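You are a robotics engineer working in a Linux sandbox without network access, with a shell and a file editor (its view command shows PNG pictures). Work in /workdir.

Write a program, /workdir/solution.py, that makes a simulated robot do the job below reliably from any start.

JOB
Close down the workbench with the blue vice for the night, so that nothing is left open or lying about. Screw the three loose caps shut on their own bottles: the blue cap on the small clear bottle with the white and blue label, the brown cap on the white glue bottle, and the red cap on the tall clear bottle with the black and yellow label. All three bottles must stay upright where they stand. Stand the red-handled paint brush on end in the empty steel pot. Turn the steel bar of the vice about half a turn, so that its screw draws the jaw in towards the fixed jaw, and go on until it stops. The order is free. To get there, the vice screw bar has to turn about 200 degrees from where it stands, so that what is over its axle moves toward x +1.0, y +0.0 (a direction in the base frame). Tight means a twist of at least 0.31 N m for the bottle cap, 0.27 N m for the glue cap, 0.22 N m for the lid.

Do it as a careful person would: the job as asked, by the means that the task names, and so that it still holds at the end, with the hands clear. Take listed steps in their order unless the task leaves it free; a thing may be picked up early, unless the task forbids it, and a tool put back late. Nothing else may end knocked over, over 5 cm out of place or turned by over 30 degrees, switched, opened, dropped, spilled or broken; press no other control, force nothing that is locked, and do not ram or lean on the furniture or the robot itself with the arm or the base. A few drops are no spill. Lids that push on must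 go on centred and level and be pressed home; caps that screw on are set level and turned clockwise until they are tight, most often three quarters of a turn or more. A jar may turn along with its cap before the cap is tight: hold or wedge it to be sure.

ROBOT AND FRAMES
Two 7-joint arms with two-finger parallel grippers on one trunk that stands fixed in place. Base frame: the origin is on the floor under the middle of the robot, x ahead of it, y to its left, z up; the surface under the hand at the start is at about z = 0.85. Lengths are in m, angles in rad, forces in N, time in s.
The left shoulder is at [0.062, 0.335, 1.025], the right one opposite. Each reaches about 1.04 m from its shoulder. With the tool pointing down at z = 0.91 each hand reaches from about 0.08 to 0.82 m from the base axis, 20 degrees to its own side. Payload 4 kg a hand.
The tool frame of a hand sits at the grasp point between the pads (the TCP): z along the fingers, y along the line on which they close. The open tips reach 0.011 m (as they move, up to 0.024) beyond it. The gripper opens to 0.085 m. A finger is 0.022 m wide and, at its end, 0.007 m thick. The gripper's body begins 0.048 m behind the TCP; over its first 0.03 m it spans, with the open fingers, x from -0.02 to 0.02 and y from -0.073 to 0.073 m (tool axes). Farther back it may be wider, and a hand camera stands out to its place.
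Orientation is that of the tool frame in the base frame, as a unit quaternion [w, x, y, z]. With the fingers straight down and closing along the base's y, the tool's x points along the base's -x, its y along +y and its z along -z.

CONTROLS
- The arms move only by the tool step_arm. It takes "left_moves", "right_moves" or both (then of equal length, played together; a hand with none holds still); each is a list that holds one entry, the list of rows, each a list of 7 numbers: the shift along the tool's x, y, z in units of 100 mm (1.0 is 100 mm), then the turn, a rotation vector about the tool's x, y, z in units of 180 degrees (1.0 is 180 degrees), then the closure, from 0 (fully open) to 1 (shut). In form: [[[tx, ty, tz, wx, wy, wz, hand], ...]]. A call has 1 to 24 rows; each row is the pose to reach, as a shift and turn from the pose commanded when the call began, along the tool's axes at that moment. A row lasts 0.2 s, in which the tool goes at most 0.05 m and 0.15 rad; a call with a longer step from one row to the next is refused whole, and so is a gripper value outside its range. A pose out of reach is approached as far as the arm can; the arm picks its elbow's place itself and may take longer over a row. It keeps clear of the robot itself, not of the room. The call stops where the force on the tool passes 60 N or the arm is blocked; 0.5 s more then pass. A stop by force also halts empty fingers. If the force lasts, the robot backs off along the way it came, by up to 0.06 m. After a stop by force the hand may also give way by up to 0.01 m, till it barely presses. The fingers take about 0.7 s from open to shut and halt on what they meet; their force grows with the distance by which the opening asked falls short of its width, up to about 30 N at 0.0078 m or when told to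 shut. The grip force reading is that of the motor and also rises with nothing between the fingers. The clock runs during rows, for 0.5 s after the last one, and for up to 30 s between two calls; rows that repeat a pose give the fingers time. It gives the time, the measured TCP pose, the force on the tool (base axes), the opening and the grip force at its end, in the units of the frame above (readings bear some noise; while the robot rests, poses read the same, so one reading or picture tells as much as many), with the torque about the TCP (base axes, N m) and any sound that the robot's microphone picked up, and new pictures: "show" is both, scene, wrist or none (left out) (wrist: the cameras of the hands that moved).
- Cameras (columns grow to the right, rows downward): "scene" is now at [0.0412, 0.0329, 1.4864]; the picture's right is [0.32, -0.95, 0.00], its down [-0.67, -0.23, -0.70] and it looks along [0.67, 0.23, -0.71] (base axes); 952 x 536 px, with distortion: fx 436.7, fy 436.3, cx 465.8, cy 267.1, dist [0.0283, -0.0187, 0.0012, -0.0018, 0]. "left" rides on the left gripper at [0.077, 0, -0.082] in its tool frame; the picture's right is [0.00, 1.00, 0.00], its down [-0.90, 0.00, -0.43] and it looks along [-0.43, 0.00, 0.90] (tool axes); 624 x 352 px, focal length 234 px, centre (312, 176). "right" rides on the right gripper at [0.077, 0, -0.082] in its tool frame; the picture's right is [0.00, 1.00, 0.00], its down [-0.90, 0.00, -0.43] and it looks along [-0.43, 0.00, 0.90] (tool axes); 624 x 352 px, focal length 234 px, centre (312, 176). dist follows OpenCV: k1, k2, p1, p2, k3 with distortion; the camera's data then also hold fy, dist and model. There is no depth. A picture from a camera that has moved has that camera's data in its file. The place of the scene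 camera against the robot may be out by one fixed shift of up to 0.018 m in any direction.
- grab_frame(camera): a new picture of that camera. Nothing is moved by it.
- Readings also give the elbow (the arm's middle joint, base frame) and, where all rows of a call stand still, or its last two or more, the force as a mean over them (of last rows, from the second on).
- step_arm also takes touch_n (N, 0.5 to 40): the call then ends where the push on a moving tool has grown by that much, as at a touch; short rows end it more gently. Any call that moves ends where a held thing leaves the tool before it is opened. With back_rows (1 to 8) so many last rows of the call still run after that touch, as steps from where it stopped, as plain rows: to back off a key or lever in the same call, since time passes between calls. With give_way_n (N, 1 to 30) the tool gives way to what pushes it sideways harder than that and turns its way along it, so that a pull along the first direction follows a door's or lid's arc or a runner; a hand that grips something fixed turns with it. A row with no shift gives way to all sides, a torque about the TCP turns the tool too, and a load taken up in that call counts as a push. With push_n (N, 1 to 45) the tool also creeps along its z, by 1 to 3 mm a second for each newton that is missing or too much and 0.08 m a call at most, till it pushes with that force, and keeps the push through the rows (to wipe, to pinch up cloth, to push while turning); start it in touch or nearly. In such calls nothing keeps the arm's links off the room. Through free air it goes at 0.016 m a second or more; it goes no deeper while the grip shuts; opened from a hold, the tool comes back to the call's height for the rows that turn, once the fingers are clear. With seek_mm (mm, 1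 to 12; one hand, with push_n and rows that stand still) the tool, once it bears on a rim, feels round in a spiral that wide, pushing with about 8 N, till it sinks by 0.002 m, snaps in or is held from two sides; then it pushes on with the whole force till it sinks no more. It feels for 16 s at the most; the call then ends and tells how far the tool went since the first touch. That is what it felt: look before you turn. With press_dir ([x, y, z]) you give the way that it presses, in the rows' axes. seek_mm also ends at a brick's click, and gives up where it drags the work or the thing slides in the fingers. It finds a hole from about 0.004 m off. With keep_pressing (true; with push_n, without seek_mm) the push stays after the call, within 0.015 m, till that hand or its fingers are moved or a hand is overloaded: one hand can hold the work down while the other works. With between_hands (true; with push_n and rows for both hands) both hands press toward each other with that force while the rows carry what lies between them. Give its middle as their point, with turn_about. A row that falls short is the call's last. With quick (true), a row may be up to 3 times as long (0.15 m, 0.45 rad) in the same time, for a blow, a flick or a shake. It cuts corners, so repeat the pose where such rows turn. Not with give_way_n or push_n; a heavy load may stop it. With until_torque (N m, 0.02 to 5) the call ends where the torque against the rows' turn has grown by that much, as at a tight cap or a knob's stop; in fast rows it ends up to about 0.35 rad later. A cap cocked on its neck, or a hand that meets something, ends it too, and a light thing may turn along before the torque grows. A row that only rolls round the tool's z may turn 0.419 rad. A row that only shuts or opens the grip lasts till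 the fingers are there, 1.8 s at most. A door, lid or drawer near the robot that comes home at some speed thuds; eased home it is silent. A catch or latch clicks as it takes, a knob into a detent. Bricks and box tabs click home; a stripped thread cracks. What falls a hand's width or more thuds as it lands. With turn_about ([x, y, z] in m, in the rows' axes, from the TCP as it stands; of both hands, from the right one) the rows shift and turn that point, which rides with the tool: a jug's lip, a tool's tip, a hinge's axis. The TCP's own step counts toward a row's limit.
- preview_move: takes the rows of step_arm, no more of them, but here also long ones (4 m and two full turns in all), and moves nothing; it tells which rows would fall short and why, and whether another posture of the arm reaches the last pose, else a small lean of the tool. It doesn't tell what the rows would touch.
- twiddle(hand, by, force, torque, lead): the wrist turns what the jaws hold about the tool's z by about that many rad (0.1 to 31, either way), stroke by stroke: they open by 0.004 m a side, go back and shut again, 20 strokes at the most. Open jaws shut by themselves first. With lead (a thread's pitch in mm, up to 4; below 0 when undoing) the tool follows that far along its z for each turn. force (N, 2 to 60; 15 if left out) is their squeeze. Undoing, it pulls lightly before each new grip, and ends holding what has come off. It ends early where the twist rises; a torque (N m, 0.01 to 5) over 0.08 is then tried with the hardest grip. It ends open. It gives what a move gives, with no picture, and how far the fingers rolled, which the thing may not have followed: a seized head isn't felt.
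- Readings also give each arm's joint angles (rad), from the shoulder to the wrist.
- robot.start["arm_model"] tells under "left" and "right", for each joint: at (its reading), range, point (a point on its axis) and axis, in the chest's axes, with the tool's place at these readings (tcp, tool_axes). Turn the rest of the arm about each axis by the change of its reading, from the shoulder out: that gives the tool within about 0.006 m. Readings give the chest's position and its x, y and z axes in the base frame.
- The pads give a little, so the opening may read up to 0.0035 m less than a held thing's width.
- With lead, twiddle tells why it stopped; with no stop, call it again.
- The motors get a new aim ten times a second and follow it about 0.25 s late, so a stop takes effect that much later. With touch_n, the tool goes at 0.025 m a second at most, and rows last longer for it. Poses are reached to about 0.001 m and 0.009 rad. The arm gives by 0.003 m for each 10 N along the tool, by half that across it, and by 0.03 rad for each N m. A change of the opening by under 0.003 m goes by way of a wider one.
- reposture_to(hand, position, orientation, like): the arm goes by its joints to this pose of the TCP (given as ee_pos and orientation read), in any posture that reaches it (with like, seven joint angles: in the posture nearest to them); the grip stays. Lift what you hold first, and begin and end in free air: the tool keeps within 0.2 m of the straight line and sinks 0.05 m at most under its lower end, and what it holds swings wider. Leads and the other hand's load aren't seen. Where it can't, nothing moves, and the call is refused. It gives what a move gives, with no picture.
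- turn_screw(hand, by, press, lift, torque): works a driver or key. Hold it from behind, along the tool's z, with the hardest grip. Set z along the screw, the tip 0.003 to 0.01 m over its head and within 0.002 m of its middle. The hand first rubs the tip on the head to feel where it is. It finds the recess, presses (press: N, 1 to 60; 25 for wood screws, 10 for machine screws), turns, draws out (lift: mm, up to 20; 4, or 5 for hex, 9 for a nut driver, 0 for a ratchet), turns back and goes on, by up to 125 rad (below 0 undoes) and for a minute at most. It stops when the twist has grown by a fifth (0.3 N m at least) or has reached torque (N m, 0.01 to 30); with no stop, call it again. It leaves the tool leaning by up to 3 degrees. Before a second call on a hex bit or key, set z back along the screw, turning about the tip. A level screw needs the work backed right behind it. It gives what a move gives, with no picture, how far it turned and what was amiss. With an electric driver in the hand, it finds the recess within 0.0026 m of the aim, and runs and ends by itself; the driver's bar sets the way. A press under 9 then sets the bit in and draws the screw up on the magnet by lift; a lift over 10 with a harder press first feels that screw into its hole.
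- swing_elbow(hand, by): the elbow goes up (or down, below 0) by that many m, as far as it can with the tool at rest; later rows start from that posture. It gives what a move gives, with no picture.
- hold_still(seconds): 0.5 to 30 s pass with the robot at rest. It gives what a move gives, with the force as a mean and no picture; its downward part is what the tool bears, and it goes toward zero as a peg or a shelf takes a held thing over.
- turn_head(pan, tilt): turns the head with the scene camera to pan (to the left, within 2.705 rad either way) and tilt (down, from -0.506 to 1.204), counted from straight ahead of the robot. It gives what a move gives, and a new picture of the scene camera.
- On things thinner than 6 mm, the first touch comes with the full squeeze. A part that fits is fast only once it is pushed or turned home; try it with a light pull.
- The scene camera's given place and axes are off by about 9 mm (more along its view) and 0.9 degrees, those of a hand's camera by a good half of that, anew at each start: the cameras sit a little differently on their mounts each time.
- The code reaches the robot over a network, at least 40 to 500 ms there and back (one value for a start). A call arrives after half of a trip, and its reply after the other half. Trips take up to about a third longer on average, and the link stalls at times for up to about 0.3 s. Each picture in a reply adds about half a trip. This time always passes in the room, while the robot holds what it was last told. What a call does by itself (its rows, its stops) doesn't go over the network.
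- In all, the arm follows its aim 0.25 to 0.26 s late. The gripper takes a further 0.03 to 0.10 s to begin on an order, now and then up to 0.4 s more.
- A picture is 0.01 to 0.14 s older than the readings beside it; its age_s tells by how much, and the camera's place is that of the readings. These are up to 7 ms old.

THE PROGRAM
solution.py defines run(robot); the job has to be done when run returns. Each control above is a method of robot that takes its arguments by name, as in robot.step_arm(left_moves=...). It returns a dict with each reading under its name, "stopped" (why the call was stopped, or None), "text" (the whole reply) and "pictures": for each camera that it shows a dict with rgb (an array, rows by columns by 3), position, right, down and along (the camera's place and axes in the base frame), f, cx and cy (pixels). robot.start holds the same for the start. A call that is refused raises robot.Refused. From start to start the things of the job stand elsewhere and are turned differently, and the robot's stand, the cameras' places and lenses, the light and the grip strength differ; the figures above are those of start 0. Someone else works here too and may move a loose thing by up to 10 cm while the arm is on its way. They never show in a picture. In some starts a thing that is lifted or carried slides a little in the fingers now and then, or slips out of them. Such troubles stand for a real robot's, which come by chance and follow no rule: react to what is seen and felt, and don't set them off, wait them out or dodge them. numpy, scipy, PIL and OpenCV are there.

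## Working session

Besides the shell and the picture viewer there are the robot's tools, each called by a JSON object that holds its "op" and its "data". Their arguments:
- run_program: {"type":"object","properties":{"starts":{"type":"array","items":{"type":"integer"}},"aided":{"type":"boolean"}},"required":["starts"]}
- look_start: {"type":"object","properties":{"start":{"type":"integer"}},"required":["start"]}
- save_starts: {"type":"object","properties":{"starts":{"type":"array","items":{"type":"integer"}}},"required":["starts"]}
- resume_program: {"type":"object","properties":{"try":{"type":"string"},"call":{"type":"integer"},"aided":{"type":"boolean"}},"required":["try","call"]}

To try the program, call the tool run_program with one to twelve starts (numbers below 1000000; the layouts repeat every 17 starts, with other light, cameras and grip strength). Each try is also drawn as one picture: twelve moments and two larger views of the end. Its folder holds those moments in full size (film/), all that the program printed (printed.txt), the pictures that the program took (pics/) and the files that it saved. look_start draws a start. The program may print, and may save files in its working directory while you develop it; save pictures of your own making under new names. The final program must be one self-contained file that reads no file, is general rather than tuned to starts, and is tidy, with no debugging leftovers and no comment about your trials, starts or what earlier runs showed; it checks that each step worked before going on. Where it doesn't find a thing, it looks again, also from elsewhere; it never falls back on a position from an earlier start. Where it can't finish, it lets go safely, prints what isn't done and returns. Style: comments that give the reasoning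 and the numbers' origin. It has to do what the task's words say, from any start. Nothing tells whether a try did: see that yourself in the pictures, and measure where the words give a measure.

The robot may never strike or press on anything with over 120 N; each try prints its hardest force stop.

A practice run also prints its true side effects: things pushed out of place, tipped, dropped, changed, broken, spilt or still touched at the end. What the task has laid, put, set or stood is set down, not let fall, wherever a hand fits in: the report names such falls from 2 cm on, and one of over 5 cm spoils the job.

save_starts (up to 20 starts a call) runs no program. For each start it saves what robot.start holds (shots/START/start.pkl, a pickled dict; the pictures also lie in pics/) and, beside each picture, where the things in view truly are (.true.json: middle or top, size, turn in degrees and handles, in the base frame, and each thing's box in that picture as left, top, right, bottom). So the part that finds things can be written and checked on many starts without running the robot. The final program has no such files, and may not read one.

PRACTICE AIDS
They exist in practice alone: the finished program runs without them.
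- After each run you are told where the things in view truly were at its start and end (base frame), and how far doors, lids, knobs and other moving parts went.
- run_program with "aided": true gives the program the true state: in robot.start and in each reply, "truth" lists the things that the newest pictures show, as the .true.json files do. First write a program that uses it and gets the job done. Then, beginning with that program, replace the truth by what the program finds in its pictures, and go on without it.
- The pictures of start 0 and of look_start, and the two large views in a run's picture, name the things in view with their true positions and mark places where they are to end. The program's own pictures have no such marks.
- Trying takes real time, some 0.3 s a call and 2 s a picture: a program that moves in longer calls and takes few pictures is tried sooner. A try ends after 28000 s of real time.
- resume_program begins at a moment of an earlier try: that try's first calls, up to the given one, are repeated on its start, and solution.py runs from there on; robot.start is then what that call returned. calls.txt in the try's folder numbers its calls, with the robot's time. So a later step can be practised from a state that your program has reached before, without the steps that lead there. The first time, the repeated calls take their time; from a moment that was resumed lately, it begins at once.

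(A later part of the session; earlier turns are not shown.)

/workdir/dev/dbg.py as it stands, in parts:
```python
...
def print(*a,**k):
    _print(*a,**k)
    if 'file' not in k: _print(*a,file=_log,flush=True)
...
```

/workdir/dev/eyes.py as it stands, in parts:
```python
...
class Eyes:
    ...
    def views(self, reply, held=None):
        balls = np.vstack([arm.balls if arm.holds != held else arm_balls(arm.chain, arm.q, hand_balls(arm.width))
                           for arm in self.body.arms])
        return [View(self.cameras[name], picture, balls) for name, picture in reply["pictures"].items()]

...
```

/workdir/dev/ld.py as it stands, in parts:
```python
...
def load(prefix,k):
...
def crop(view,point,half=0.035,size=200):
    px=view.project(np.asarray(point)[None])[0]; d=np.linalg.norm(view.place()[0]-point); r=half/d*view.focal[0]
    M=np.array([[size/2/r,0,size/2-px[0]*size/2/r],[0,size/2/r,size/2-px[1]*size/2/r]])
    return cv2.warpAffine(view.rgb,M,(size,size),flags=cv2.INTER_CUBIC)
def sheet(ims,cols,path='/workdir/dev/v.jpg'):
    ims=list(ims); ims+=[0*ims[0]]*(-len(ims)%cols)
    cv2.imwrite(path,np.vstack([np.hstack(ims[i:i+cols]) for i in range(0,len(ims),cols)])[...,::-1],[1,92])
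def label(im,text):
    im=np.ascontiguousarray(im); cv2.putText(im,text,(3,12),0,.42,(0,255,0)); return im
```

```bash
cd /workdir/dev; cat eyes.py dbg.py ld.py
```

```text
from contextlib import suppress
from functools import partial
from find import *

# ------------------------------------------------------------------ looking

MOVE_RANGE = 0.12  # someone may move a thing by 0.1 m

# Views round the bench: the arm, where it looks (u, v), its heading against the bench, and its lean.
# They overlap, and differ enough in direction to tell a camera's shift from its turn.
TOUR = [("right", 0.20, 0.08, 0.0, 25), ("right", 0.64, 0.24, 0.3, 45), ("right", 0.28, 0.50, 1.2, 45),
        ("left", 0.20, 0.40, 0.0, 25), ("left", 0.64, 0.36, -0.2, 45), ("left", 0.33, 0.08, -1.0, 45)]


class Hopeless(Trouble):
    """A thing cannot be found or reached from anywhere, so another attempt would be in vain for now."""


class Eyes:
    """Keeps the room up to date from the three cameras."""

    def __init__(self, body):
        self.body, self.room = body, body.room
        pictures = body.robot.start["pictures"]
        self.cameras = {arm.side: Camera(pictures[arm.side], arm) for arm in body.arms}
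        self.cameras["scene"] = Camera(pictures["scene"])
        self.lost = set()  # things that are not where the room has them; those places are still kept clear

    def views(self, reply, held=None):
        balls = np.vstack([arm.balls if arm.holds != held else arm_balls(arm.chain, arm.q, hand_balls(arm.width))
                           for arm in self.body.arms])
        return [View(self.cameras[name], picture, balls) for name, picture in reply["pictures"].items()]

    def look(self, *cameras, held=None):
        """New views, from all cameras if none is named; held is a thing in the hand that is to be seen."""
        return [view for name in cameras or self.cameras for view in self.views(self.body.robot.grab_frame(camera=name), held)]

    def look_at(self, arm, target, distance, name=None, heading=None, lean=45):
        """Moves a free hand to where it sees target; gives its view, or none if it cannot get there."""
        options = view_options(arm, self.room, target, distance, name)
        if len(options):
            worth = merit(options, arm) - np.abs(options.lean - np.radians(lean)) - np.abs(options.distance / distance - 1)
            worth -= np.abs(wrap(options.yaw - heading)) if heading is not None else 0
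            with suppress(Trouble):
                arm.travel(options.q[worth.argmax()])
                return self.look(arm.side)
        return []

    def tour(self):
        """Views from all round the bench, taken from above everything on it."""
        origin, axes = self.room.frame("vice")
        views, self.room.unknown = [], True
        for arm in self.body.arms[::-1]:
            if arm.holds:
                continue
            with suppress(Trouble):
                if not arm.other.holds:
                    arm.other.park()
            for side, u, v, heading, lean in TOUR:
                if side == arm.side:
                    views += self.look_at(arm, origin + axes @ (u, v, 0), 0.53, None, self.room.at["vice"][2] + heading, lean)
            with suppress(Trouble):
                arm.park()
        self.room.unknown = False
        return views + self.look()

    def find_vice(self, views):
        """The vice gives the bench's place. The cameras do not agree yet, so each view is searched by itself.

        The job has the top of the bar move ahead, which leaves less than half a turn for the vice's heading.
        """
        tries = spread((0.7, 0.02), (0.9, 0.02), (1.4, 0.17)) + (0.45, 0, 0)
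        origin, axes = standing(tries)
        blue = origin[:, None] + np.array([(0, 0.04, 0.08), (0, 0.13, 0.08), (0.06, 0.14, 0.013), (-0.06, 0.14, 0.013)]) @ np.swapaxes(axes, 1, 2)
        place, score = max((search(Match(LOOKS["vice"], [view]), tries[np.argsort(-view.tint("blue", blue).sum(-1))[:2000]], 0.02)
                            for view in views), key=lambda found: found[1])
        if score > LOOKS["vice"].sure:
            self.room.at["vice"] = place

    def survey(self):
        """Finds the bench, learns how the cameras sit, and finds the things."""
        self.find_vice(self.views(self.body.reply))
        views = [view for view in self.views(self.body.reply) if view.camera.arm]
        for pan in (0.0, -0.8, 0.8):
            if "vice" not in self.room.at:
                for arm in self.body.arms:
                    arm.park()
                self.find_vice(self.views(self.body.call("turn_head", pan=pan, tilt=0.85)) + self.look("left", "right"))
        if "vice" not in self.room.at:
            raise Hopeless("the vice is nowhere to be seen")
        # The head stays like this from now on, so that one correction covers all of its camera's errors.
        origin, axes = self.room.frame("vice")
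        x, y, z = origin + axes @ (0.2, 0.28, 0) - HEAD[:3]
        self.body.call("turn_head", pan=float(np.arctan2(y, x)), tilt=float(np.arctan2(-z, np.hypot(x, y))))
        views += self.tour()
        for camera in self.cameras.values():
            camera.measure_wood([view for view in views if view.camera is camera], self.room)
        calibrate(views, self.room)
        tries = self.room.at["vice"] + spread((0.04, 0.01), (0.04, 0.01), (0.12, 0.06))
        self.room.at["vice"] = search(Match(LOOKS["vice"], views), tries, 0.01)[0]
        for name in list(LOOKS)[1:]:
            self.hunt(name, views)

    def match(self, name, views):
        return Match((SHUT_LOOKS if name in self.room.turned else LOOKS)[name], views, occluders(self.room, name))

    def fit(self, name, views, points, step, yaws):
        """The best place for a thing near some points, and its score. Long things are tried at these headings."""
        match, found = self.match(name, views), []
        if name not in ("brush", "vice"):
            found.append(search(match, points, step))
        if name in ("brush", "vice", *CAPS):
            # Only where their colour shows most, to save time.
            colour, low = COLOURS[int(match.look.rows[0, 13])], standing(points)[0] + 0.01 * Z
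            points = points[np.argsort(-sum(view.tint(colour, low) for view in views))[:500]]
            tries = np.array([(*point, yaw) for point, yaw in product(points, yaws)])
            found.append(search(match, tries, step, partial(rolling, CAPS[name]) if name in CAPS else standing))
        # From one side a cap may look the same standing and lying: what is believed of it has a start.
        start = 0.08 * (name not in self.lost and name in self.room.at)
        return max(found, key=lambda fit: fit[1] + (len(fit[0]) == 2) * (0.03 + start * (2 * self.room.stands(name) - 1)))

    def confirm(self, name, views, span=0.012, slack=0.0):
        """Looks for a thing close to its place, which is brought up to date if it is off by more than slack."""
        known = self.room.at[name]
        yaws = np.arange(12) * np.pi / 12 if name in CAPS else known[2:].sum() + spread((0.2, 0.1))[:, 0]
        place, score = self.fit(name, views, known[:2] + spread((span, 0.004), (span, 0.004)), 0.004, yaws)
        if score > LOOKS[name].sure and np.linalg.norm(place[:2] - known[:2]) >= slack:
            self.enter(name, place)
        return score > LOOKS[name].sure

    def hunt(self, name, views, within=np.inf, strict=1.0):
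        """Looks for a thing all over the bench, or within a distance of its last place."""
        points = bench_grid(self.room, 0.006).reshape(-1, 3)
        if within < np.inf:
            points = points[np.linalg.norm(points[:, :2] - self.room.at[name][:2], axis=1) < within]
        if name in CAPS:  # farther along no hand reaches down to one, and rolls of tape look like it
            points = points[self.room.local(points)[0] < 0.66]
        # Not inside another thing: the brown dot on the tin's lid, for one, would pass for a cap.
        low = np.column_stack([points + 0.008 * Z, np.full(len(points), 0.004)])[:, None]
        points = points[self.room.gap(low, ignore=(name, "bench", "clutter", *self.lost)) > 0]
        place, score = self.fit(name, views, points[:, :2], 0.006, np.arange(40) * np.pi / 20)
        if score > strict * LOOKS[name].sure:
            self.enter(name, place)
        return score > strict * LOOKS[name].sure

    def enter(self, name, place, lie=None):
        """Notes a thing's place. A cap's two ends have the same outline, so what was believed of them stands."""
        if name in CAPS and lie is None:
            lie = about(Z, place[2]) @ ON_SIDE if len(place) > 2 else UPRIGHT
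            lie = lie @ END_OVER_END if lie[:, 2] @ self.room.lie[name][:, 2] < -0.01 else lie
        if name in CAPS:
            place, self.room.lie[name] = place[:2], lie
        self.room.at[name] = place
        self.lost.discard(name)

    def absent(self, name, views):
        """Whether a thing's place is in sight, and empty. A hidden place proves nothing."""
        origin, axes = self.room.cap_frame(name) if name in CAPS else standing(self.room.at[name][None])
        contrast, seen = self.match(name, views).tally(np.atleast_2d(origin), axes, 0.004)
        return seen[0] > 0.7 and contrast[0] / seen[0] < 0.7 * LOOKS[name].sure

    def follow(self, name, views, slack=0.005):
        """Looks for a thing where it was, then round about; from afar a fit is good to about 5 mm.

        While its old place may still hold it, only a very good likeness elsewhere counts.
        """
        return (self.confirm(name, views, slack=slack)
                or self.hunt(name, views, MOVE_RANGE, 1.0 if self.absent(name, views) else 1.6))

    def glance(self):
        """Checks that the loose things are still where they were, and follows those that are not."""
        views = self.look()
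        for name in set(self.room.at) - {"vice"} - self.lost - ({"pot"} if self.room.brush_in_pot else set()):
            if self.absent(name, views) and not self.follow(name, views):
                self.lost.add(name)

    def knows(self, name):
        return name in self.room.at and name not in self.lost

    def require(self, name):
        if not (self.knows(name) or self.hunt(name, self.look()) or self.hunt(name, self.tour())):
            raise Hopeless(f"the {name} is nowhere to be seen")

    def tell_ends(self, name, view):
        """Sees whether the end of a cap that faces a camera close by is its open one.

        A closed end is evenly lit. An open one is a rim, 2 mm wide and nearly all round, about a shade half as bright.
        """
        cap, (rim, axes) = CAPS[name], self.room.cap_frame(name)
        facing = unit(view.place()[0] - rim) @ axes[:, 2]
        rings = (cap.radius - np.arange(0.0005, 0.008, 0.0005))[:, None, None] * circle(24)
        points = rim + (rings + cap.height * (facing > 0) * Z) @ axes.T
        light = sample(np.log(view.rgb.max(-1) + np.float32(8)), view.project(points))
        hollow = np.percentile(light[1:5].max(0) - np.median(light[8:], 0), 25)
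        if abs(facing) > 0.5 and (hollow > 0.2) == (facing > 0):
            self.room.lie[name] = axes @ END_OVER_END
        return hollow, facing

    def pinpoint(self, arm, name):
        """Finds a thing that a hand is about to reach, with the other cameras' help if its own is not enough."""
        views = self.look(arm.side)
        if self.confirm(name, views):
            if name in CAPS:
                self.tell_ends(name, views[0])
            return True
        views += self.look("scene", arm.other.side)
        if self.follow(name, views):
            return True
        if arm.other.is_at(arm.other.home):
            views += self.look_at(arm.other, np.append(self.room.at[name][:2], BENCH_Z + 0.05), 0.4, name)
            arm.other.park()
            if self.follow(name, views, slack=0.0):
                return True
        if self.absent(name, views):
            self.lost.add(name)
        return self.knows(name)

    def in_hand(self, arm, cameras, origin, axes, tries, step, convincing=0.0):
        """Where a held thing is, given where the grip ought to have left it, in tool axes; None if it is not seen.

        It may have slid along the pads (x, z), swung between them, and turned about its own z axis.
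        The grip is known better than one picture can tell, so it stands unless it fits clearly worse
        than some other place, and that one scores at least convincing.
        """
        pivot = (tip_reach(arm.width) - PAD_INSET) * Z

        def in_tool(x):
            swing = about(Y, x[:, 2:3].sum(-1)) @ about(axes[:, 2], x[:, 3:].sum(-1))
            return pivot + x[:, :2] @ (X, Z) + swing @ (origin - pivot), swing @ axes

        def pose(x):
            origins, frames = in_tool(x)
            return arm.p + origins @ arm.rot.T, arm.rot @ frames

        match = Match(LOOKS[arm.holds], self.look(*cameras, held=arm.holds))
        x, score = search(match, tries, step, pose, doubt=4.0)
        if score < convincing or match.score(*pose(0 * x[None]), 0.002)[0] > 0.8 * score:
            x = 0 * x
        return [part[0] for part in in_tool(x[None])] if score > 0.7 * match.look.sure else None

    def held_cap(self, arm):
        """The middle of the held cap's rim in tool axes, or None."""
        pick = arm.source.pose
        rot = attitude(0.0, pick.lean, pick.roll)
        rim = -cap_pose(CAPS[arm.holds], np.zeros(3), rot, pick.lean) @ rot
        # In front of something of its own colour, such as the vice, a cap's outline is only half there.
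        seen = self.in_hand(arm, [arm.side], rim, rot.T, spread((0.008, 0.002), (0.008, 0.002)), 0.002, convincing=0.55)
        return seen and seen[0]

    def held_brush(self, arm):
        """The end of the held brush's bristles and its direction, in tool axes, or None."""
        pick = arm.source.pose
        p, rot = brush_pose(np.zeros(3), pick.grip, 0.0, pick.lean, pick.roll)
        tries = spread((0.012, 0.006), (0.012, 0.006), (1.5, 0.1), (0.3, 0.1))
        seen = self.in_hand(arm, [], (BENCH_Z * Z - p) @ rot, rot.T, tries, 0.006)
        return seen and (seen[0] + seen[1] @ (BRUSH_HALF, 0, 0.006), seen[1][:, 0])

    def capped(self, name):
        """Whether a bottle's cap is on its neck, between resting on the thread and a turn further down."""
        bottle = BOTTLES[name]
        rim = np.append(self.room.at[name], BENCH_Z + bottle.top - CAPS[bottle.cap].sink - 0.002)
        match = Match(LOOKS[bottle.cap], self.look(), occluders(self.room, name))
        origins = rim + spread((0.004, 0.002), (0.004, 0.002), (0.002, 0.002))
        return match.score(origins, UPRIGHT, 0.002).max() > 0.7 * match.look.sure

    def potted(self):
        """Whether the brush's handle stands out of the pot; it may lean on the rim."""
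        def pose(x):
            lean = turn(np.column_stack([x[:, 2:], np.zeros(len(x))]))
            return np.column_stack([x[:, :2], np.zeros(len(x))]) + mouth - POT_HEIGHT * lean[:, :, 2], lean

        mouth = np.append(self.room.at["pot"], BENCH_Z + POT_HEIGHT)
        match = Match(HANDLE_LOOK, self.look(), occluders(self.room, "pot"))
        return search(match, spread(*[(0.021, 0.007)] * 2, *[(0.5, 0.1)] * 2), 0.007, pose)[1] > match.look.sure

    def bar_angle(self, arm):
        """How far the bar is from level, up to half a turn, counted from its end that points along the bench."""
        origin, axes = self.room.frame("vice")
        angle, drawn = (spread((np.pi / 2, 0.02), (0.004, 0.002)) + (np.pi / 2, 0.001)).T
        origins = origin + AXLE_Z * Z + np.outer(drawn, axes[:, 1])
        scores = Match(BAR_LOOK, self.look(arm.side)).score(origins, axes @ about(Y, np.pi / 2 - angle), 0.003)
        if scores.max() < BAR_LOOK.sure:
            raise Trouble("the vice's bar cannot be made out")
        return angle[scores.argmax()]
import time as _time, pickle as _pickle
np.set_printoptions(precision=4,suppress=True,linewidth=170)
TNAMES={'alcohol bottle':'small bottle','round glue bottle':'glue bottle','sugar soap bottle':'tall bottle','brush pot':'pot','glue cap':'brown cap','bottle cap':'blue cap','lid':'red cap','wood stain tin':'tin','spray can':'spray can','paint brush':'brush','vice screw bar':'vice'}
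_log=open('log.txt','w'); _T={}; _N=[0]; _tag=['start']
def _p(*a,**k): print(*a,**k,file=_log,flush=True)
_print=print
def print(*a,**k):
    _print(*a,**k)
    if 'file' not in k: _print(*a,file=_log,flush=True)
def desc(b):
    if b is None: return 'NONE'
    dg=lambda a:int(round(np.degrees(wrap(a))))
    return f"sc {b.score:.1f} turn {b.turner.side} yaw {dg(b.turn.yaw)} lean {dg(b.turn.lean)} roll {dg(b.turn.roll)} stroke {dg(b.stroke)} gap {b.gap*1000:.0f} | hold yaw {dg(b.hold.yaw)} lean {dg(b.hold.lean)} roll {dg(b.hold.roll)} h {b.hold.height} in {b.hold.inset} gap {b.hold.gap*1000:.0f}"
def _trace(cls,names,tag=False):
    for n in names:
        def mk(f,n):
            def g(self,*a,**k):
                t=_time.time(); words=[x for x in a if isinstance(x,str)]
                if tag: _tag.append(' '.join([n]+words))
                try: r=f(self,*a,**k)
                except Trouble as e:
                    _p(f'  !{n}: {e}'); raise
                finally:
                    if tag: _tag.pop()
                b=self.body; arm=next((x for x in (self,*a) if isinstance(x,Arm)),None)
                _p(f"  {n} {words} t={b.reply['time_s']} real={_time.time()-t:.0f} v{_N[0]-1}",*( (arm.side,arm.p,'w',arm.width) if arm else ()),desc(r) if n=='ready_cap' else len(r) if isinstance(r,list) else r)
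                return r
            return g
        setattr(cls,n,mk(getattr(cls,n),n))
_trace(Work,['lower','fetch_cap','lay_cap','ready_cap','hold_bottle','seat_cap','screw_cap','push_bar','fetch_brush','lay_brush'])
_trace(Eyes,['survey','tour','look_at','glance','pinpoint','held_cap','held_brush','capped','potted','bar_angle','tell_ends'],True)
_note=Body.note
def _n(self,reply):
    r=_note(self,reply)
    if reply.get('stopped'): _p('    stop:',reply['time_s'],reply['stopped'][:110],[(a.force) for a in self.arms])
    extra=[l for l in reply['text'].split('\n') if not l.startswith(('left_','right_','chest','head','time','right joints','left joints','stopped'))]
    if extra and any(extra): _p('    text:',reply['time_s'],' | '.join(extra)[:260])
    return r
Body.note=_n
_tw=Arm.twist
_last=[None]
def _t(self,c):
    r=_tw(self,c)
    if _last[0]!=self.body.reply['time_s']: _p(f'[{r:.2f}]',end='')
    _last[0]=self.body.reply['time_s']; return r
Arm.twist=_t
_views=Eyes.views
def _place(n,t):
    if n=='vice': return np.array([*t['centre'][:2],np.arctan2(t['axis'][0],-t['axis'][1])])
    return np.array([*t['centre'][:2],np.radians(t['yaw'])]) if n=='brush' else np.array(t['centre'][:2])
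def _v(self,reply,held=None):
    for t in reply.get('truth') or []:
        n=TNAMES.get(t['name'])
        if n is None or (n=='red cap' and t['size'][0]>.05): continue
        if n in _T and n in self.room.at and n!='vice' and np.linalg.norm(_place(n,t)[:2]-_place(n,_T[n])[:2])>.004 and np.linalg.norm(_place(n,t)[:2]-self.room.at[n][:2])>.004:
            _p('   MOVED',n,_place(n,_T[n]),_place(n,t),'t',self.body.reply['time_s'],[a.p for a in self.body.arms])
        _T[n]=t
    rec=dict(tag=_tag[-1],pictures=reply['pictures'],truth=reply.get('truth'),reply={k:v for k,v in self.body.reply.items() if k not in('pictures','truth')},holds=[a.holds for a in self.body.arms],
             at=dict(self.room.at),lie=dict(self.room.lie),cams={k:(c.mount,c.wood) for k,c in self.cameras.items()},styles=[a.source and dict(vars(a.source),pose=vars(a.source.pose)) for a in self.body.arms],loads=[a.load for a in self.body.arms])
    _pickle.dump(rec,open(f'v{_N[0]:03d}.pkl','wb')); _N[0]+=1
    return _views(self,reply,held)
Eyes.views=_v
_search=search; _S=[]
def search(match,*a,**k):
    r=_search(match,*a,**k); _S.append(f'{r[1]:.2f}'); return r
def _fit(n):
    f=getattr(Eyes,n)
    def g(self,name,views,*a,**k):
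        _S.clear(); r=f(self,name,views,*a,**k)
        err=(wrap(self.room.at[name]-_place(name,_T[name]))*1000).round(1) if name in _T and name in self.room.at else ''
        if n=='hunt' or _tag[-1]!='glance' or not r or (len(err) and np.abs(err[:2]).max()>2.5): _p(f'      {n} {name} {len(views)}v s={"/".join(_S)} {r} err {err}',*(['lie',self.room.lie[name][:,2],'true tilt',_T.get(name,{}).get('tilt')] if name in CAPS and (self.room.lie[name][2,2]<.5 or _T.get(name,{}).get('tilt',0)>20) else []))
        return r
    setattr(Eyes,n,g)
_fit('confirm'); _fit('hunt')
_cal=calibrate
def calibrate(views,room):
    r=_cal(views,room); _p('  calibrate',r,[(c.mount*1000).round(1) for c in dict.fromkeys(v.camera for v in views)]); return r
_ih=Eyes.in_hand
def _i(self,arm,cams,origin,axes,*a,**k):
    _S.clear(); r=_ih(self,arm,cams,origin,axes,*a,**k); t=_T.get(arm.holds); out=''
    if r and t:
        c=(np.array(t['centre'])-arm.p)@arm.rot
        if arm.holds=='brush': d=unit(c-(np.array(t['handles'][0])-arm.p)@arm.rot); out=((r[0]+r[1]@(BRUSH_HALF,0,.006)-(c+BRUSH_HALF*d))@r[1]*1000).round(1)
        else: out=((r[0]+r[1][:,2]*CAPS[arm.holds].height/2-c)*1000).round(1),t['tilt']
    _p('      in_hand',_S,r and ((r[0]-origin)*1000).round(1),'err',out); return r
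Eyes.in_hand=_i
_ms=Match.score
def _m(self,*a):
    r=_ms(self,*a)
    if _tag[-1].startswith(('capped','bar_angle')): _p(f'      score {r.max():.2f}')
    return r
Match.score=_m
_po=Eyes.potted
def _pt(self):
    _S.clear(); r=_po(self); _p('      potted',_S); return r
Eyes.potted=_pt
"""Loader for vNNN.pkl of debug runs."""
import pickle,glob
from eyes import *
from types import SimpleNamespace as NS
TNAMES={'alcohol bottle':'small bottle','round glue bottle':'glue bottle','sugar soap bottle':'tall bottle','brush pot':'pot','glue cap':'brown cap','bottle cap':'blue cap','lid':'red cap','wood stain tin':'tin','spray can':'spray can','paint brush':'brush','vice screw bar':'vice'}
START=pickle.load(open('/workdir/shots/100/start.pkl','rb'))
class Refused(Exception): pass
def rundir(prefix): return sorted(glob.glob(f'/workdir/runs/{prefix}*'))[0]
def records(prefix): return sorted(glob.glob(rundir(prefix)+'/v*.pkl'))
def load(prefix,k):
    d=rundir(prefix); r=pickle.load(open(f'{d}/v{k:03d}.pkl','rb')); r0=pickle.load(open(f'{d}/v000.pkl','rb'))
    start=dict(r0['reply']); start.setdefault('arm_model',START['arm_model']); start['pictures']=r0['pictures']
    room=Room(); body=Body(NS(start=start,Refused=Refused),room); eyes=Eyes(body); body.note(r['reply'])
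    room.at,room.lie,room.unknown=dict(r['at']),dict(r['lie']),False
    for n,(m,w) in r['cams'].items(): eyes.cameras[n].mount,eyes.cameras[n].wood=m,w
    for a,h,s,l in zip(body.arms,r['holds'],r['styles'],r['loads']): a.holds,a.source,a.load=h,NS(**dict(s,pose=Options(**s['pose']))) if isinstance(s,dict) else None,l
    truth={}
    for t in r['truth'] or []:
        n=TNAMES.get(t['name'])
        if n and not (n=='red cap' and t['size'][0]>.05): truth[n]=t
    return NS(room=room,body=body,eyes=eyes,arms=body.arms,truth=truth,tag=r['tag'],rec=r,views=lambda held=None:eyes.views(r,held))
def crop(view,point,half=0.035,size=200):
    px=view.project(np.asarray(point)[None])[0]; d=np.linalg.norm(view.place()[0]-point); r=half/d*view.focal[0]
    M=np.array([[size/2/r,0,size/2-px[0]*size/2/r],[0,size/2/r,size/2-px[1]*size/2/r]])
    return cv2.warpAffine(view.rgb,M,(size,size),flags=cv2.INTER_CUBIC)
def sheet(ims,cols,path='/workdir/dev/v.jpg'):
    ims=list(ims); ims+=[0*ims[0]]*(-len(ims)%cols)
    cv2.imwrite(path,np.vstack([np.hstack(ims[i:i+cols]) for i in range(0,len(ims),cols)])[...,::-1],[1,92])
def label(im,text):
    im=np.ascontiguousarray(im); cv2.putText(im,text,(3,12),0,.42,(0,255,0)); return im
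```

```bash
cd /workdir; sed -n 92,135p runs/021_start107/log.txt | cut -c1-260; cat dev/sv.py; cat dev/arm.py
```

```text
Done: closing the tall bottle.
  glance [] t=514.2 real=4 v51 None
      confirm brush 1v s=0.48 True err [-1.3  1.  -9.2]
  pinpoint ['brush'] t=527.8 real=1 v52 right [0.5369 0.115  0.9782] w 0.0402 True
      confirm brush 1v s=0.48 True err [-1.8  0.7 -9.2]
  pinpoint ['brush'] t=532.0 real=1 v53 right [0.5362 0.113  0.9104] w 0.0402 True
  fetch_brush [] t=538.3 real=19 v53 right [0.5368 0.114  0.9786] w 0.0183 None
      in_hand ['0.46'] [0. 0. 0.] err [-1.4  0.2  1.2]
  held_brush [] t=538.3 real=5 v56 right [0.5368 0.114  0.9786] w 0.0183 (array([-0.105 , -0.    ,  0.0204]), array([-1., -0.,  0.]))
      confirm pot 1v s=0.00 False err [0.3 0.4]
      confirm pot 3v s=0.53 True err [0.3 0.4]
  pinpoint ['pot'] t=547.6 real=4 v59 right [ 0.722  -0.006   1.0732] w 0.0183 True
      in_hand ['0.28'] [ 8.2 -0.9  5.9] err [ -4.3  -3.5 -25.6]
  held_brush [] t=547.6 real=4 v62 right [ 0.722  -0.006   1.0732] w 0.0183 (array([-0.096 , -0.0034,  0.0444]), array([-0.9718, -0.032 ,  0.2336]))
    stop: 556.6 stopped in row 1 (right hand): the force on the tool changed by as much as was asked; the commanded pose now l [array([-0.1, -0.6,  0.3]), array([-0.4,  0.9,  1.4])]
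  lower [] t=556.6 real=2 v62 right [ 0.7217 -0.0059  1.0394] w 0.0183 0.08267759269683184
While standing the brush in the pot: the brush met the pot's rim.
    stop: 563.0 stopped (right hand): the held thing left the tool; the commanded pose is now the measured one [array([0.9, 1.1, 0.8]), array([ 0. ,  0.9, -1.5])]
    text: 563.0 heard: thud
  !lay_brush: the right arm was stopped on its way: stopped (right hand): the held thing left the tool; the commanded pose is now the measured one
While standing the brush in the pot: the right arm was stopped on its way: stopped (right hand): the held thing left the tool; the commanded pose is now the measured one.
  glance [] t=571.2 real=3 v65 None
  potted [] t=571.2 real=4 v68 False
      potted ['0.00']
      hunt brush 3v s=0.53 True err [-0.6  3.4 -6. ]
      confirm brush 1v s=0.38 True err [0.9 1.9 4.7]
  pinpoint ['brush'] t=586.5 real=1 v72 left [0.6144 0.2625 0.9778] w 0.0438 True
      confirm brush 1v s=0.41 True err [-0.3  1.7 -7.2]
  pinpoint ['brush'] t=590.8 real=1 v73 left [0.6152 0.2612 0.9105] w 0.0438 True
  fetch_brush [] t=597.0 real=15 v73 left [0.6146 0.2599 0.9788] w 0.0215 None
      in_hand ['0.48'] [0. 0. 0.] err [-0.9 -0.  -1. ]
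  held_brush [] t=597.0 real=4 v76 left [0.6146 0.2599 0.9788] w 0.0215 (array([-0.129 , -0.    ,  0.0203]), array([-1., -0.,  0.]))
      confirm pot 1v s=0.04 False err [0.3 0.4]
      confirm pot 3v s=0.58 True err [0.3 0.4]
  pinpoint ['pot'] t=608.5 real=5 v79 left [0.7076 0.0278 1.0968] w 0.0215 True
      in_hand ['0.38'] [0. 0. 0.] err [-0.7 -1.9 -0.6]
  held_brush [] t=608.5 real=5 v82 left [0.7076 0.0278 1.0968] w 0.0215 (array([-0.129 , -0.    ,  0.0203]), array([-1., -0.,  0.]))
    stop: 626.3 stopped in row 3 (left hand): the force on the tool changed by as much as was asked; the commanded pose now li [array([-0.3,  0.2,  0.7]), array([-0.5,  1. ,  0. ])]
  lower [] t=626.3 real=13 v82 left [0.7087 0.0277 0.9838] w 0.0215 0.0018000000000000238
  potted [] t=629.4 real=4 v85 True
      potted ['0.39']
Done: standing the brush in the pot.
  glance [] t=642.0 real=3 v88 None
      score 0.74
"""sv.py RUN NAME k... : whole views with the probes of NAME drawn at its believed place"""
from ld import *
import sys
def draw(s,v,n,held=None):
    im=v.rgb.copy()
    if n in s.room.at:
        m=s.eyes.match(n,[v]); rows=m.look.rows; o=np.append(s.room.at[n][:2],BENCH_Z)
        eye=v.place()[0]-o; A=about(Z,np.arctan2(eye[1],eye[0])) if m.look.round else about(Z,s.room.at[n][2])
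        P=o+rows[:,:3]@A.T; px=v.project(P); d=sample(m.views[0][1],px/COARSE,cv2.INTER_NEAREST)>np.linalg.norm(P-v.place()[0],axis=1)
        for p,ok in zip(px,d): cv2.circle(im,tuple(map(int,p.round())),1,(0,255,0) if ok else (255,0,255),-1)
    return cv2.resize(im,(624,352))
if __name__=='__main__':
    ims=[]
    for spec in sys.argv[1:]:
        run,n,ks=spec.split(':')
        for k in map(int,ks.split(',')):
            s=load(run,k)
            for v in s.views(): ims.append(label(draw(s,v,n),f'{run[-3:]} {k} {s.tag}'))
    sheet(ims,2)
from plan import *

# ------------------------------------------------------------------ moving the arms

ROW_SHIFT, ROW_TURN = 0.04, 0.13  # a row may take 0.05 m and 0.15 rad; the rest is room for lag
MOST_ROWS = 24


class Trouble(Exception):
    """A step did not work out; the job it belongs to is begun again from a safe state."""


class Arm:
    """One arm: its latest readings, what it holds, and its moves, all given in the base frame."""

    def __init__(self, body, side):
        self.body, self.room, self.side = body, body.room, side
        start = body.robot.start
        self.chain = Chain(start["arm_model"][side], np.array(start["chest position"]), start["chest axes"])
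        self.opening = FULL_OPEN  # as asked; width is what the fingers read
        self.holds, self.release = None, FULL_OPEN  # what, and the opening that frees it
        self.load, self.source = (), None  # for a held thing that is loose: balls in tool axes, where and how it was taken
        self.retreat = []  # poses that lead back out of the present approach
        # At home it is high up in front of its shoulder: out of the head camera's way, its own camera on the bench.
        self.home = np.array([0.15 if side == "left" else -0.3, -0.3, 0, 1.2, 0, 1.5, 0])
        self.parked = arm_balls(self.chain, self.home, hand_balls(FULL_OPEN))
        self.goal, self.shunned = self.home, []  # the posture last aimed for, and those that led to trouble

    def read(self, reply):
        self.p, self.q, quaternion, self.force, self.moment, self.width = (
            np.array(reply[f"{self.side}_{key}"], float)
            for key in ("ee_pos", "joint angles", "orientation", "ft_force", "moment", "grip_width"))
        self.rot = Rotation.from_quat(np.roll(quaternion, -1)).as_matrix()

    @property
    def other(self):
        return self.body.arms[self.body.arms[0] is self]

    @property
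    def hand(self):
        return hand_balls(float(np.clip(self.width, 0, FULL_OPEN)), self.load)

    @property
    def balls(self):
        return arm_balls(self.chain, self.q, self.hand)

    def is_at(self, q):
        return np.linalg.norm(self.chain.forward(q)[0] - self.p) < 0.005 and np.abs(q - self.q).max() < 0.25

    def play(self, poses, opening=None, **options):
        """Runs through poses and tells why it was stopped, if it was.

        Rows count from the commanded pose, which friction keeps up to 2 mm from the true one. Giving
        them as differences from the measured pose keeps that error from adding up.
        """
        self.opening = self.opening if opening is None else opening
        for first in range(0, len(poses), MOST_ROWS):
            rows = [[*self.rot.T @ (p - self.p) * 10, *rotvec(self.rot.T @ rot) / np.pi, 1 - self.opening / FULL_OPEN]
                    for p, rot in poses[first:first + MOST_ROWS]]
            reply = self.body.call("step_arm", **{self.side + "_moves": [np.array(rows).tolist()]}, **options)
            if reply["stopped"]:
                return reply["stopped"]
        return None

    def go(self, *poses, step=ROW_SHIFT, **options):
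        """Straight lines from pose to pose."""
        rows, (p0, rot0) = [], (self.p, self.rot)
        for p, rot in poses:
            spin = rotvec(rot @ rot0.T)
            count = int(max(np.linalg.norm(p - p0) / step, np.linalg.norm(spin) / ROW_TURN)) + 1
            rows += [(p0 + (p - p0) * s, turn(spin * s) @ rot0) for s in np.arange(1, count + 1) / count]
            p0, rot0 = p, rot
        return self.play(rows, **options)

    def shift(self, by, **options):
        return self.go((self.p + by, self.rot), **options)

    def trim(self, p, rot, within=0.0005):
        """Takes out what friction leaves of a move, and insists that the pose was reached."""
        for _ in range(4):
            if np.linalg.norm(p - self.p) < within and np.linalg.norm(rotvec(rot @ self.rot.T)) < 0.012:
                return
            if np.linalg.norm(p - self.p) > 0.012 or self.go((p, rot)):
                break
        if np.linalg.norm(p - self.p) > within + 0.002:
            raise Trouble(f"the {self.side} hand did not get to its place")

    def approach(self, *poses, within=0.0005):
        """Goes in among the things, ready to stop at a touch."""
        if self.go(*poses, touch_n=10):
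            raise Trouble(f"the {self.side} hand met something on its way in")
        self.trim(*poses[-1], within)

    def rest(self, rows=2, **options):
        """Stands still; the force is then read as a mean."""
        return self.play([(self.p, self.rot)] * rows, **options)

    def grip(self, opening):
        self.rest(1, opening=float(np.clip(opening, 0, FULL_OPEN)))

    def let_go(self):
        self.grip(self.release)
        self.holds, self.load = None, ()

    def twist(self, centre):
        """Torque on the hand about the upright line through centre."""
        return self.moment[2] + np.cross(self.p - centre, self.force)[2]

    def back_out(self):
        if self.retreat:
            self.go(*self.retreat)
        self.retreat = []

    def swing(self, goal):
        """One straight joint move. The controller refuses wide arcs, and some long moves with a load: those go in parts."""
        share = 1.0
        for _ in range(30):
            stage = self.q + share * (goal - self.q)
            p, rot = self.chain.forward(stage)[:2]
            quaternion = np.roll(Rotation.from_matrix(rot).as_quat(), 1)
            try:
                reply = self.body.call("reposture_to", hand=self.side, position=p.tolist(),
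                                       orientation=quaternion.tolist(), like=stage.tolist())
            except Trouble:
                if np.abs(stage - self.q).max() < 0.12:
                    break
                share /= 2
                continue
            if reply["stopped"]:
                raise Trouble(f"the {self.side} arm was stopped on its way: {reply['stopped']}")
            if share == 1:
                return
            share = min(4 * share, 1)
        raise Trouble(f"the controller finds no way for the {self.side} arm")

    def travel(self, goal):
        """Takes the arm to a posture, round the things and the other arm."""
        self.back_out()
        self.goal = goal
        if self.is_at(goal):
            return
        way = Way(self.chain, self.room, self.q, goal, self.hand, self.other.balls, len(self.shunned)).find()
        if way is None:
            raise Trouble(f"no free way for the {self.side} arm")
        for q in way:
            self.swing(q)

    def park(self):
        self.travel(self.home)


class Body:
    """The robot with its two arms, which every reply brings up to date."""

    def __init__(self, robot, room):
        self.robot, self.room = robot, room
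        self.arms = [Arm(self, "left"), Arm(self, "right")]
        self.note(robot.start)

    def note(self, reply):
        self.reply = reply
        for arm in self.arms:
            arm.read(reply)
        return reply

    def call(self, control, **arguments):
        try:
            return self.note(getattr(self.robot, control)(**arguments))
        except self.robot.Refused as refusal:
            raise Trouble(f"{control} was refused: {refusal}") from None
```

```bash
cd /workdir/dev; cat > t_x.py <<'E'
from ld import *
ims=[]
for k in (60,61,62):
    s=load('021_start107',k)
    for v in s.views('brush'):
        a=s.arms[1]
        t=s.truth.get('brush'); print(k,t and (t['centre'],t['handles'],t.get('tilt')))
        ims.append(label(crop(v,a.p+a.rot@(-0.03,0,0.02),0.13,400),str(k)))
sheet(ims,3)
E
OMP_NUM_THREADS=1 python3 t_x.py; cat find.py
```

```text
60 ([0.723, 0.015, 1.044], [[0.723, 0.015, 1.089]], 90)
61 ([0.723, 0.015, 1.044], [[0.723, 0.015, 1.089]], 90)
62 ([0.723, 0.015, 1.044], [[0.723, 0.015, 1.089]], 90)
from cam import *

# ------------------------------------------------------------------ how the things look

# A thing is described by probes on its outlines and on the edges of its colours. A probe asks how much
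# more of its colour there is a little inside than a little outside. It is a row of: its point, the way
# inwards, how far in it may go, the normals of the two faces that meet there, colour and weight.
# It counts when exactly one of these faces is turned to the camera. Round things have their x axis
# turned to the camera.


def probes(colour, points, inward, depth, face=Z, other=0 * Z, weight=1.0):
    columns = [np.broadcast_to(part, np.shape(points)) for part in (points, inward, face, other)]
    extras = np.broadcast_to([depth, COLOURS.index(colour), weight], np.shape(points))
    return np.hstack(columns + [extras]).astype(np.float32)


def circle(count, span=np.pi):
    return about(Z, span * (2 * np.arange(count) + 1 - count) / count)[:, :, 0]


def sides(colour, radii, heights, weight=1.0):
    """The left and right outline; from the usual distances the line of sight grazes at about 83 degrees."""
    out = np.repeat(about(Z, [1.45, -1.45])[:, :, 0], len(heights), 0)
    points = out * np.resize(radii, len(out))[:, None] + np.outer(np.tile(heights, 2), Z)
    return probes(colour, points, -out, 0.5 * np.min(radii), X, weight=weight)


def hem(colour, radius, z, inward, weight=1.0):
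    """The near half of a level edge on a round wall; the colour reaches inward (up, or down if negative) from it."""
    out = circle(7, 1.3)
    return probes(colour, radius * out + z * Z, np.sign(inward) * Z, abs(inward) / 2, out, weight=weight)


def band(colour, radius, low, high, weight=1.0):
    return np.vstack([hem(colour, radius, low, high - low, weight), hem(colour, radius, high, low - high, weight)])


def drum(colour, radius, low, high, weight=1.0):
    """A cylinder of one colour all over."""
    out, depth = circle(16), min(radius, high - low) / 2
    rims = [probes(colour, radius * out + z * Z, -out - face, depth, face, out, weight) for z, face in ((high, Z), (low, -Z))]
    return np.vstack(rims + [sides(colour, radius, np.linspace(low, high, 4)[1:-1], weight)])


def disc(colour, radius, z, weight=1.0, count=12):
    out = circle(count)
    return probes(colour, radius * out + z * Z, -out, radius / 2, weight=weight)


def ring(colour, radius, z, thick, span=np.pi, weight=1.0):
    """A thin hoop, probed from both sides along the way that is across it in the picture."""
    out = circle(int(4.5 * span), span)
    across = out - np.outer(out[:, 0], Z)
    return np.vstack([probes(colour, radius * out + z * Z + 0.4 * thick * way, -way, 0.4 * thick, X, weight=weight)
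                      for way in (across, -across)])


def outline(colour, corners, z, depth, step=0.012, weight=1.0):
    """Level edges from corner to corner, with the colour on their left."""
    rows = []
    for a, b in zip(corners, corners[1:]):
        a, b = np.append(a, z), np.append(b, z)
        count = int(np.linalg.norm(b - a) / step) + 1
        points = a + np.outer((np.arange(count) + 0.5) / count, b - a)
        rows.append(probes(colour, points, np.cross(Z, unit(b - a)), depth, weight=weight))
    return np.vstack(rows)


def block(colour, box, step=0.03):
    """The twelve edges of a box."""
    ends, rows = np.reshape(box, (3, 2)), []
    for k, first, second in product(range(3), (0, 1), (0, 1)):
        i, j = (k + 1) % 3, (k + 2) % 3
        count = int(np.ptp(ends[k]) / step) + 1
        points = np.outer(ends[k, 0] + np.ptp(ends[k]) * (np.arange(count) + 0.5) / count, np.eye(3)[k])
        points[:, i], points[:, j] = ends[i, first], ends[j, second]
        face, other = (2 * first - 1) * np.eye(3)[i], (2 * second - 1) * np.eye(3)[j]
        rows.append(probes(colour, points, -face - other, 0.012, face, other, min(np.ptp(ends[k]) / count / 0.02, 1)))
    return np.vstack(rows)


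def moved(rows, by):
    return rows + np.append(by, np.zeros(12)).astype(np.float32)


def mirrored(half):
    """Corners of an outline that is the same on both sides of the x axis, from those on its right."""
    return half + [(x, -y) for x, y in half[::-1]]


class Look:
    """A thing's probes, and the score from which it counts as seen: about half of what it usually gets."""

    def __init__(self, sure, *parts, round=True):
        self.sure, self.rows, self.round = sure, np.vstack(parts), round


HANDLE = [(-0.08, -0.001), (-0.075, -0.0075), (-0.068, -0.0102), (-0.056, -0.0108), (-0.04, -0.0087),
          (-0.024, -0.007), (-0.012, -0.01), (-0.002, -0.014), (0.012, -0.0168)]
BRISTLES = [(0.039, 0.0), (0.039, -0.018), (0.076, -0.018), (0.076, -0.001)]
DOG_HOLES = [moved(disc("dark", 0.009, 0.0, count=4), (u, 0.128, 0)) for u in (0.17, 0.29, 0.41, 0.53, 0.65)]
LOOKS = {
    "vice": Look(0.15, block("blue", (-0.085, 0.085, 0.069, 0.197, 0.0, 0.013)),
                 block("blue", (-0.071, 0.071, 0.049, 0.102, 0.1, 0.124)),
                 block("blue", (-0.037, 0.037, 0.017, 0.189, 0.028, 0.076)), *DOG_HOLES, round=False),
    "spray can": Look(0.3, drum("red", 0.0315, 0.146, 0.2), band("green", 0.0315, 0.114, 0.145)),
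    "tin": Look(0.2, drum("pale", 0.054, 0.05, 0.118), disc("brown", 0.016, 0.118)),
    # The back of this label is white but for a yellow strip at the top and a black one at the bottom.
    "tall bottle": Look(0.16, hem("yellow", 0.038, 0.14, -0.006), hem("yellow", 0.038, 0.113, 0.027, 0.5),
                        hem("dark", 0.038, 0.0225, 0.01), sides("print", 0.038, np.linspace(0.03, 0.13, 6)),
                        sides("dark", 0.038, (0.04, 0.065, 0.09), 0.5), ring("red", 0.0162, 0.2205, 0.004, weight=0.7)),
    "small bottle": Look(0.2, band("blue", 0.029, 0.08, 0.0895), sides("pale", 0.029, (0.03, 0.045, 0.06, 0.072)),
                         hem("pale", 0.028, 0.002, 0.02), ring("blue", 0.0137, 0.1305, 0.0025)),
    "glue bottle": Look(0.18, band("brown", 0.026, 0.0255, 0.036), hem("pale", 0.026, 0.078, 0.02),
                        hem("pale", 0.026, 0.0255, -0.02), sides("pale", (0.026, 0.0235, 0.019), (0.083, 0.092, 0.101)),
                        ring("dim", 0.0135, 0.111, 0.0025, 2.0), disc("dim", 0.0102, 0.1285)),
    "pot": Look(0.28, disc("dark", 0.0275, POT_HEIGHT, count=20)),
    "brush": Look(0.25, outline("red", mirrored(HANDLE), 0.007, 0.004), outline("dark", mirrored(BRISTLES), 0.007, 0.008),
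                  round=False),
    # A cap's edges are rounded, so it looks a little smaller than it is.
    **{name: Look(0.35, drum(name.split()[0], cap.radius - 0.0005, 0.0, 0.93 * cap.height)) for name, cap in CAPS.items()},
}
# A cap that is on hides the neck and its ring, and is itself the plainest part of the bottle.
SHUT_LOOKS = {name: Look(LOOKS[name].sure, LOOKS[name].rows[LOOKS[name].rows[:, 2] < bottle.ring[0] - 0.005],
                         moved(LOOKS[bottle.cap].rows, (bottle.top - CAPS[bottle.cap].sink - 0.002) * Z))
              for name, bottle in BOTTLES.items()}
BAR_LOOK = Look(0.3, sides("pale", 0.0042, np.outer((1, -1), np.linspace(0.022, 0.078, 8)).ravel()))
HANDLE_LOOK = Look(0.2, sides("red", 0.0075, np.linspace(0.095, 0.145, 8)))  # of a brush that stands on its bristles


def occluders(room, but):
    """All known things but one, roughly, as balls."""
    balls = []
    for name, place in room.at.items():
        low = 0.0
        for radius, top in OUTLINES.get(name, []) if name != but else []:
            heights = np.linspace(low + 0.3 * radius, top - 0.3 * radius, int((top - low) / radius) + 2)
            balls += [(*place[:2], BENCH_Z + z, radius) for z in heights]
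            low = top
    if "vice" in room.at and but not in ("vice", "bar"):
        origin, axes = room.frame("vice")
        shape = [(0, 0.06, 0.06, 0.05), (0, 0.1, 0.07, 0.05), (0, 0.155, 0.04, 0.05)]
        shape += [(u, 0.076, 0.11, 0.027) for u in (-0.055, -0.02, 0.02, 0.055)]
        balls += [(*origin + axes @ ball[:3], ball[3]) for ball in shape]
    return balls


class Match:
    """How well a thing at given poses fits some pictures: 1 if every probe in sight sees full contrast."""

    def __init__(self, look, views, balls=()):
        self.look, self.views = look, [(view, view.depths(balls)) for view in views]

    def tally(self, origin, axes, reach):
        """For a stack of poses, the contrast and the weight of what is in sight, in whole views."""
        point, inward, face, other, extras = np.split(self.look.rows, 5, axis=1)
        depth, colour, weight = extras.T
        contrast, seen = np.zeros(len(origin)), np.zeros(len(origin))
        for view, depths in self.views:
            eye = view.place()[0] - origin
            frame = np.broadcast_to(axes, (len(origin), 3, 3))
            if self.look.round:
                across = unit(np.cross(frame[:, :, 2], eye))
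                frame = np.stack([np.cross(across, frame[:, :, 2]), across, frame[:, :, 2]], -1)
            eye = np.einsum("ki,kij->kj", eye, frame).astype(np.float32)
            distance = np.linalg.norm(eye, axis=-1, keepdims=True)
            # A probe that points along the line of sight is foreshortened: it reaches farther and counts less.
            squat = np.sqrt(np.maximum((inward ** 2).sum(-1) - (eye @ inward.T / distance) ** 2, 0.1))
            count = (eye @ face.T > (point * face).sum(-1)) != (eye @ other.T > (point * other).sum(-1))
            count = count * weight * np.minimum(squat, 1)
            whole = np.maximum(count.sum(-1), 1)
            offset = (np.maximum(reach, 1.3 * distance / view.focal[0]) / squat)[..., None]  # never under a pixel
            local = np.stack([point + np.minimum(offset, depth[:, None]) * inward, point - offset * inward])
            pixels = view.project(origin[:, None] + local @ np.swapaxes(frame, -1, -2))
            count = count * (sample(depths, pixels / COARSE, cv2.INTER_NEAREST)
                             > np.linalg.norm(eye[:, None] - point, axis=-1)).all(0)
            pixels[..., 1] += colour * len(view.rgb)
            inside, outside = sample(view.colours, pixels)
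            contrast += (count * (inside - outside)).sum(-1) / whole
            seen += count.sum(-1) / whole
        return contrast, seen

    def score(self, origin, axes, reach):
        """A glimpse proves little, so a share of all the views counts against every pose."""
        parts = [self.tally(origin[k:k + 2000], axes if axes.ndim == 2 else axes[k:k + 2000], reach)
                 for k in range(0, len(origin), 2000)]
        contrast, seen = np.hstack(parts)
        return contrast / (seen + 0.1 + 0.15 * len(self.views))


def climb(score, x, scales, first, last):
    """Improves each row of x by steps that halve from first to last (in metres, times scales)."""
    moves = np.array(list(product((0, -1, 1), repeat=len(scales)))) * scales
    step = first
    while True:
        for _ in range(4):
            tries = x[:, None] + step * moves
            worth = score(tries.reshape(-1, len(scales)), step).reshape(tries.shape[:2])
            x = tries[np.arange(len(x)), worth.argmax(1)]
            if not worth.argmax(1).any():
                break
        step /= 2
        if step < last:
            return x, worth.max(1)


def standing(places):
    """Poses of things on the bench at places (x, y) or (x, y, yaw)."""
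    origin = np.column_stack([places[:, :2], np.full(len(places), BENCH_Z)])
    return origin, about(Z, places[:, 2]) if places.shape[1] > 2 else np.eye(3)


def rolling(cap, places):
    """Poses of a cap on its side at places (x, y, the heading of its closed end)."""
    axes = about(Z, places[:, 2]) @ ON_SIDE
    return standing(places)[0] + cap.radius * Z - cap.height / 2 * axes[:, :, 2], axes


def spread(*spans):
    """All combinations of values from -span to span, for each (span, step)."""
    return np.array(list(product(*(step * np.arange(-int(span / step), int(span / step) + 1) for span, step in spans))))


def search(match, tries, step, pose=standing, doubt=0.0):
    """The best fit that can be reached from tries, which lie step apart; gives it and its score.

    A try is two shifts and any number of turns. doubt is what each metre away from all zeros costs.
    """
    def score(x, reach):
        return match.score(*pose(x), reach) - doubt * np.linalg.norm(x / scales, axis=-1)

    scales = np.append((1.0, 1.0), np.full(tries.shape[1] - 2, 1 / np.linalg.norm(match.look.rows[:, :3], axis=1).mean()))
    worth, starts = score(tries, step), []
    for _ in range(6):
        starts.append(tries[worth.argmax()])
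        worth[np.linalg.norm(wrap(tries - starts[-1]) / scales, axis=-1) < 2.5 * step] = -1
    found, worth = climb(score, np.array(starts), scales, step / 2, step / 4)
    found, worth = climb(score, found[[worth.argmax()]], scales, step / 8, 0.0002)
    return found[0], float(match.score(*pose(found), 0.002)[0])
```

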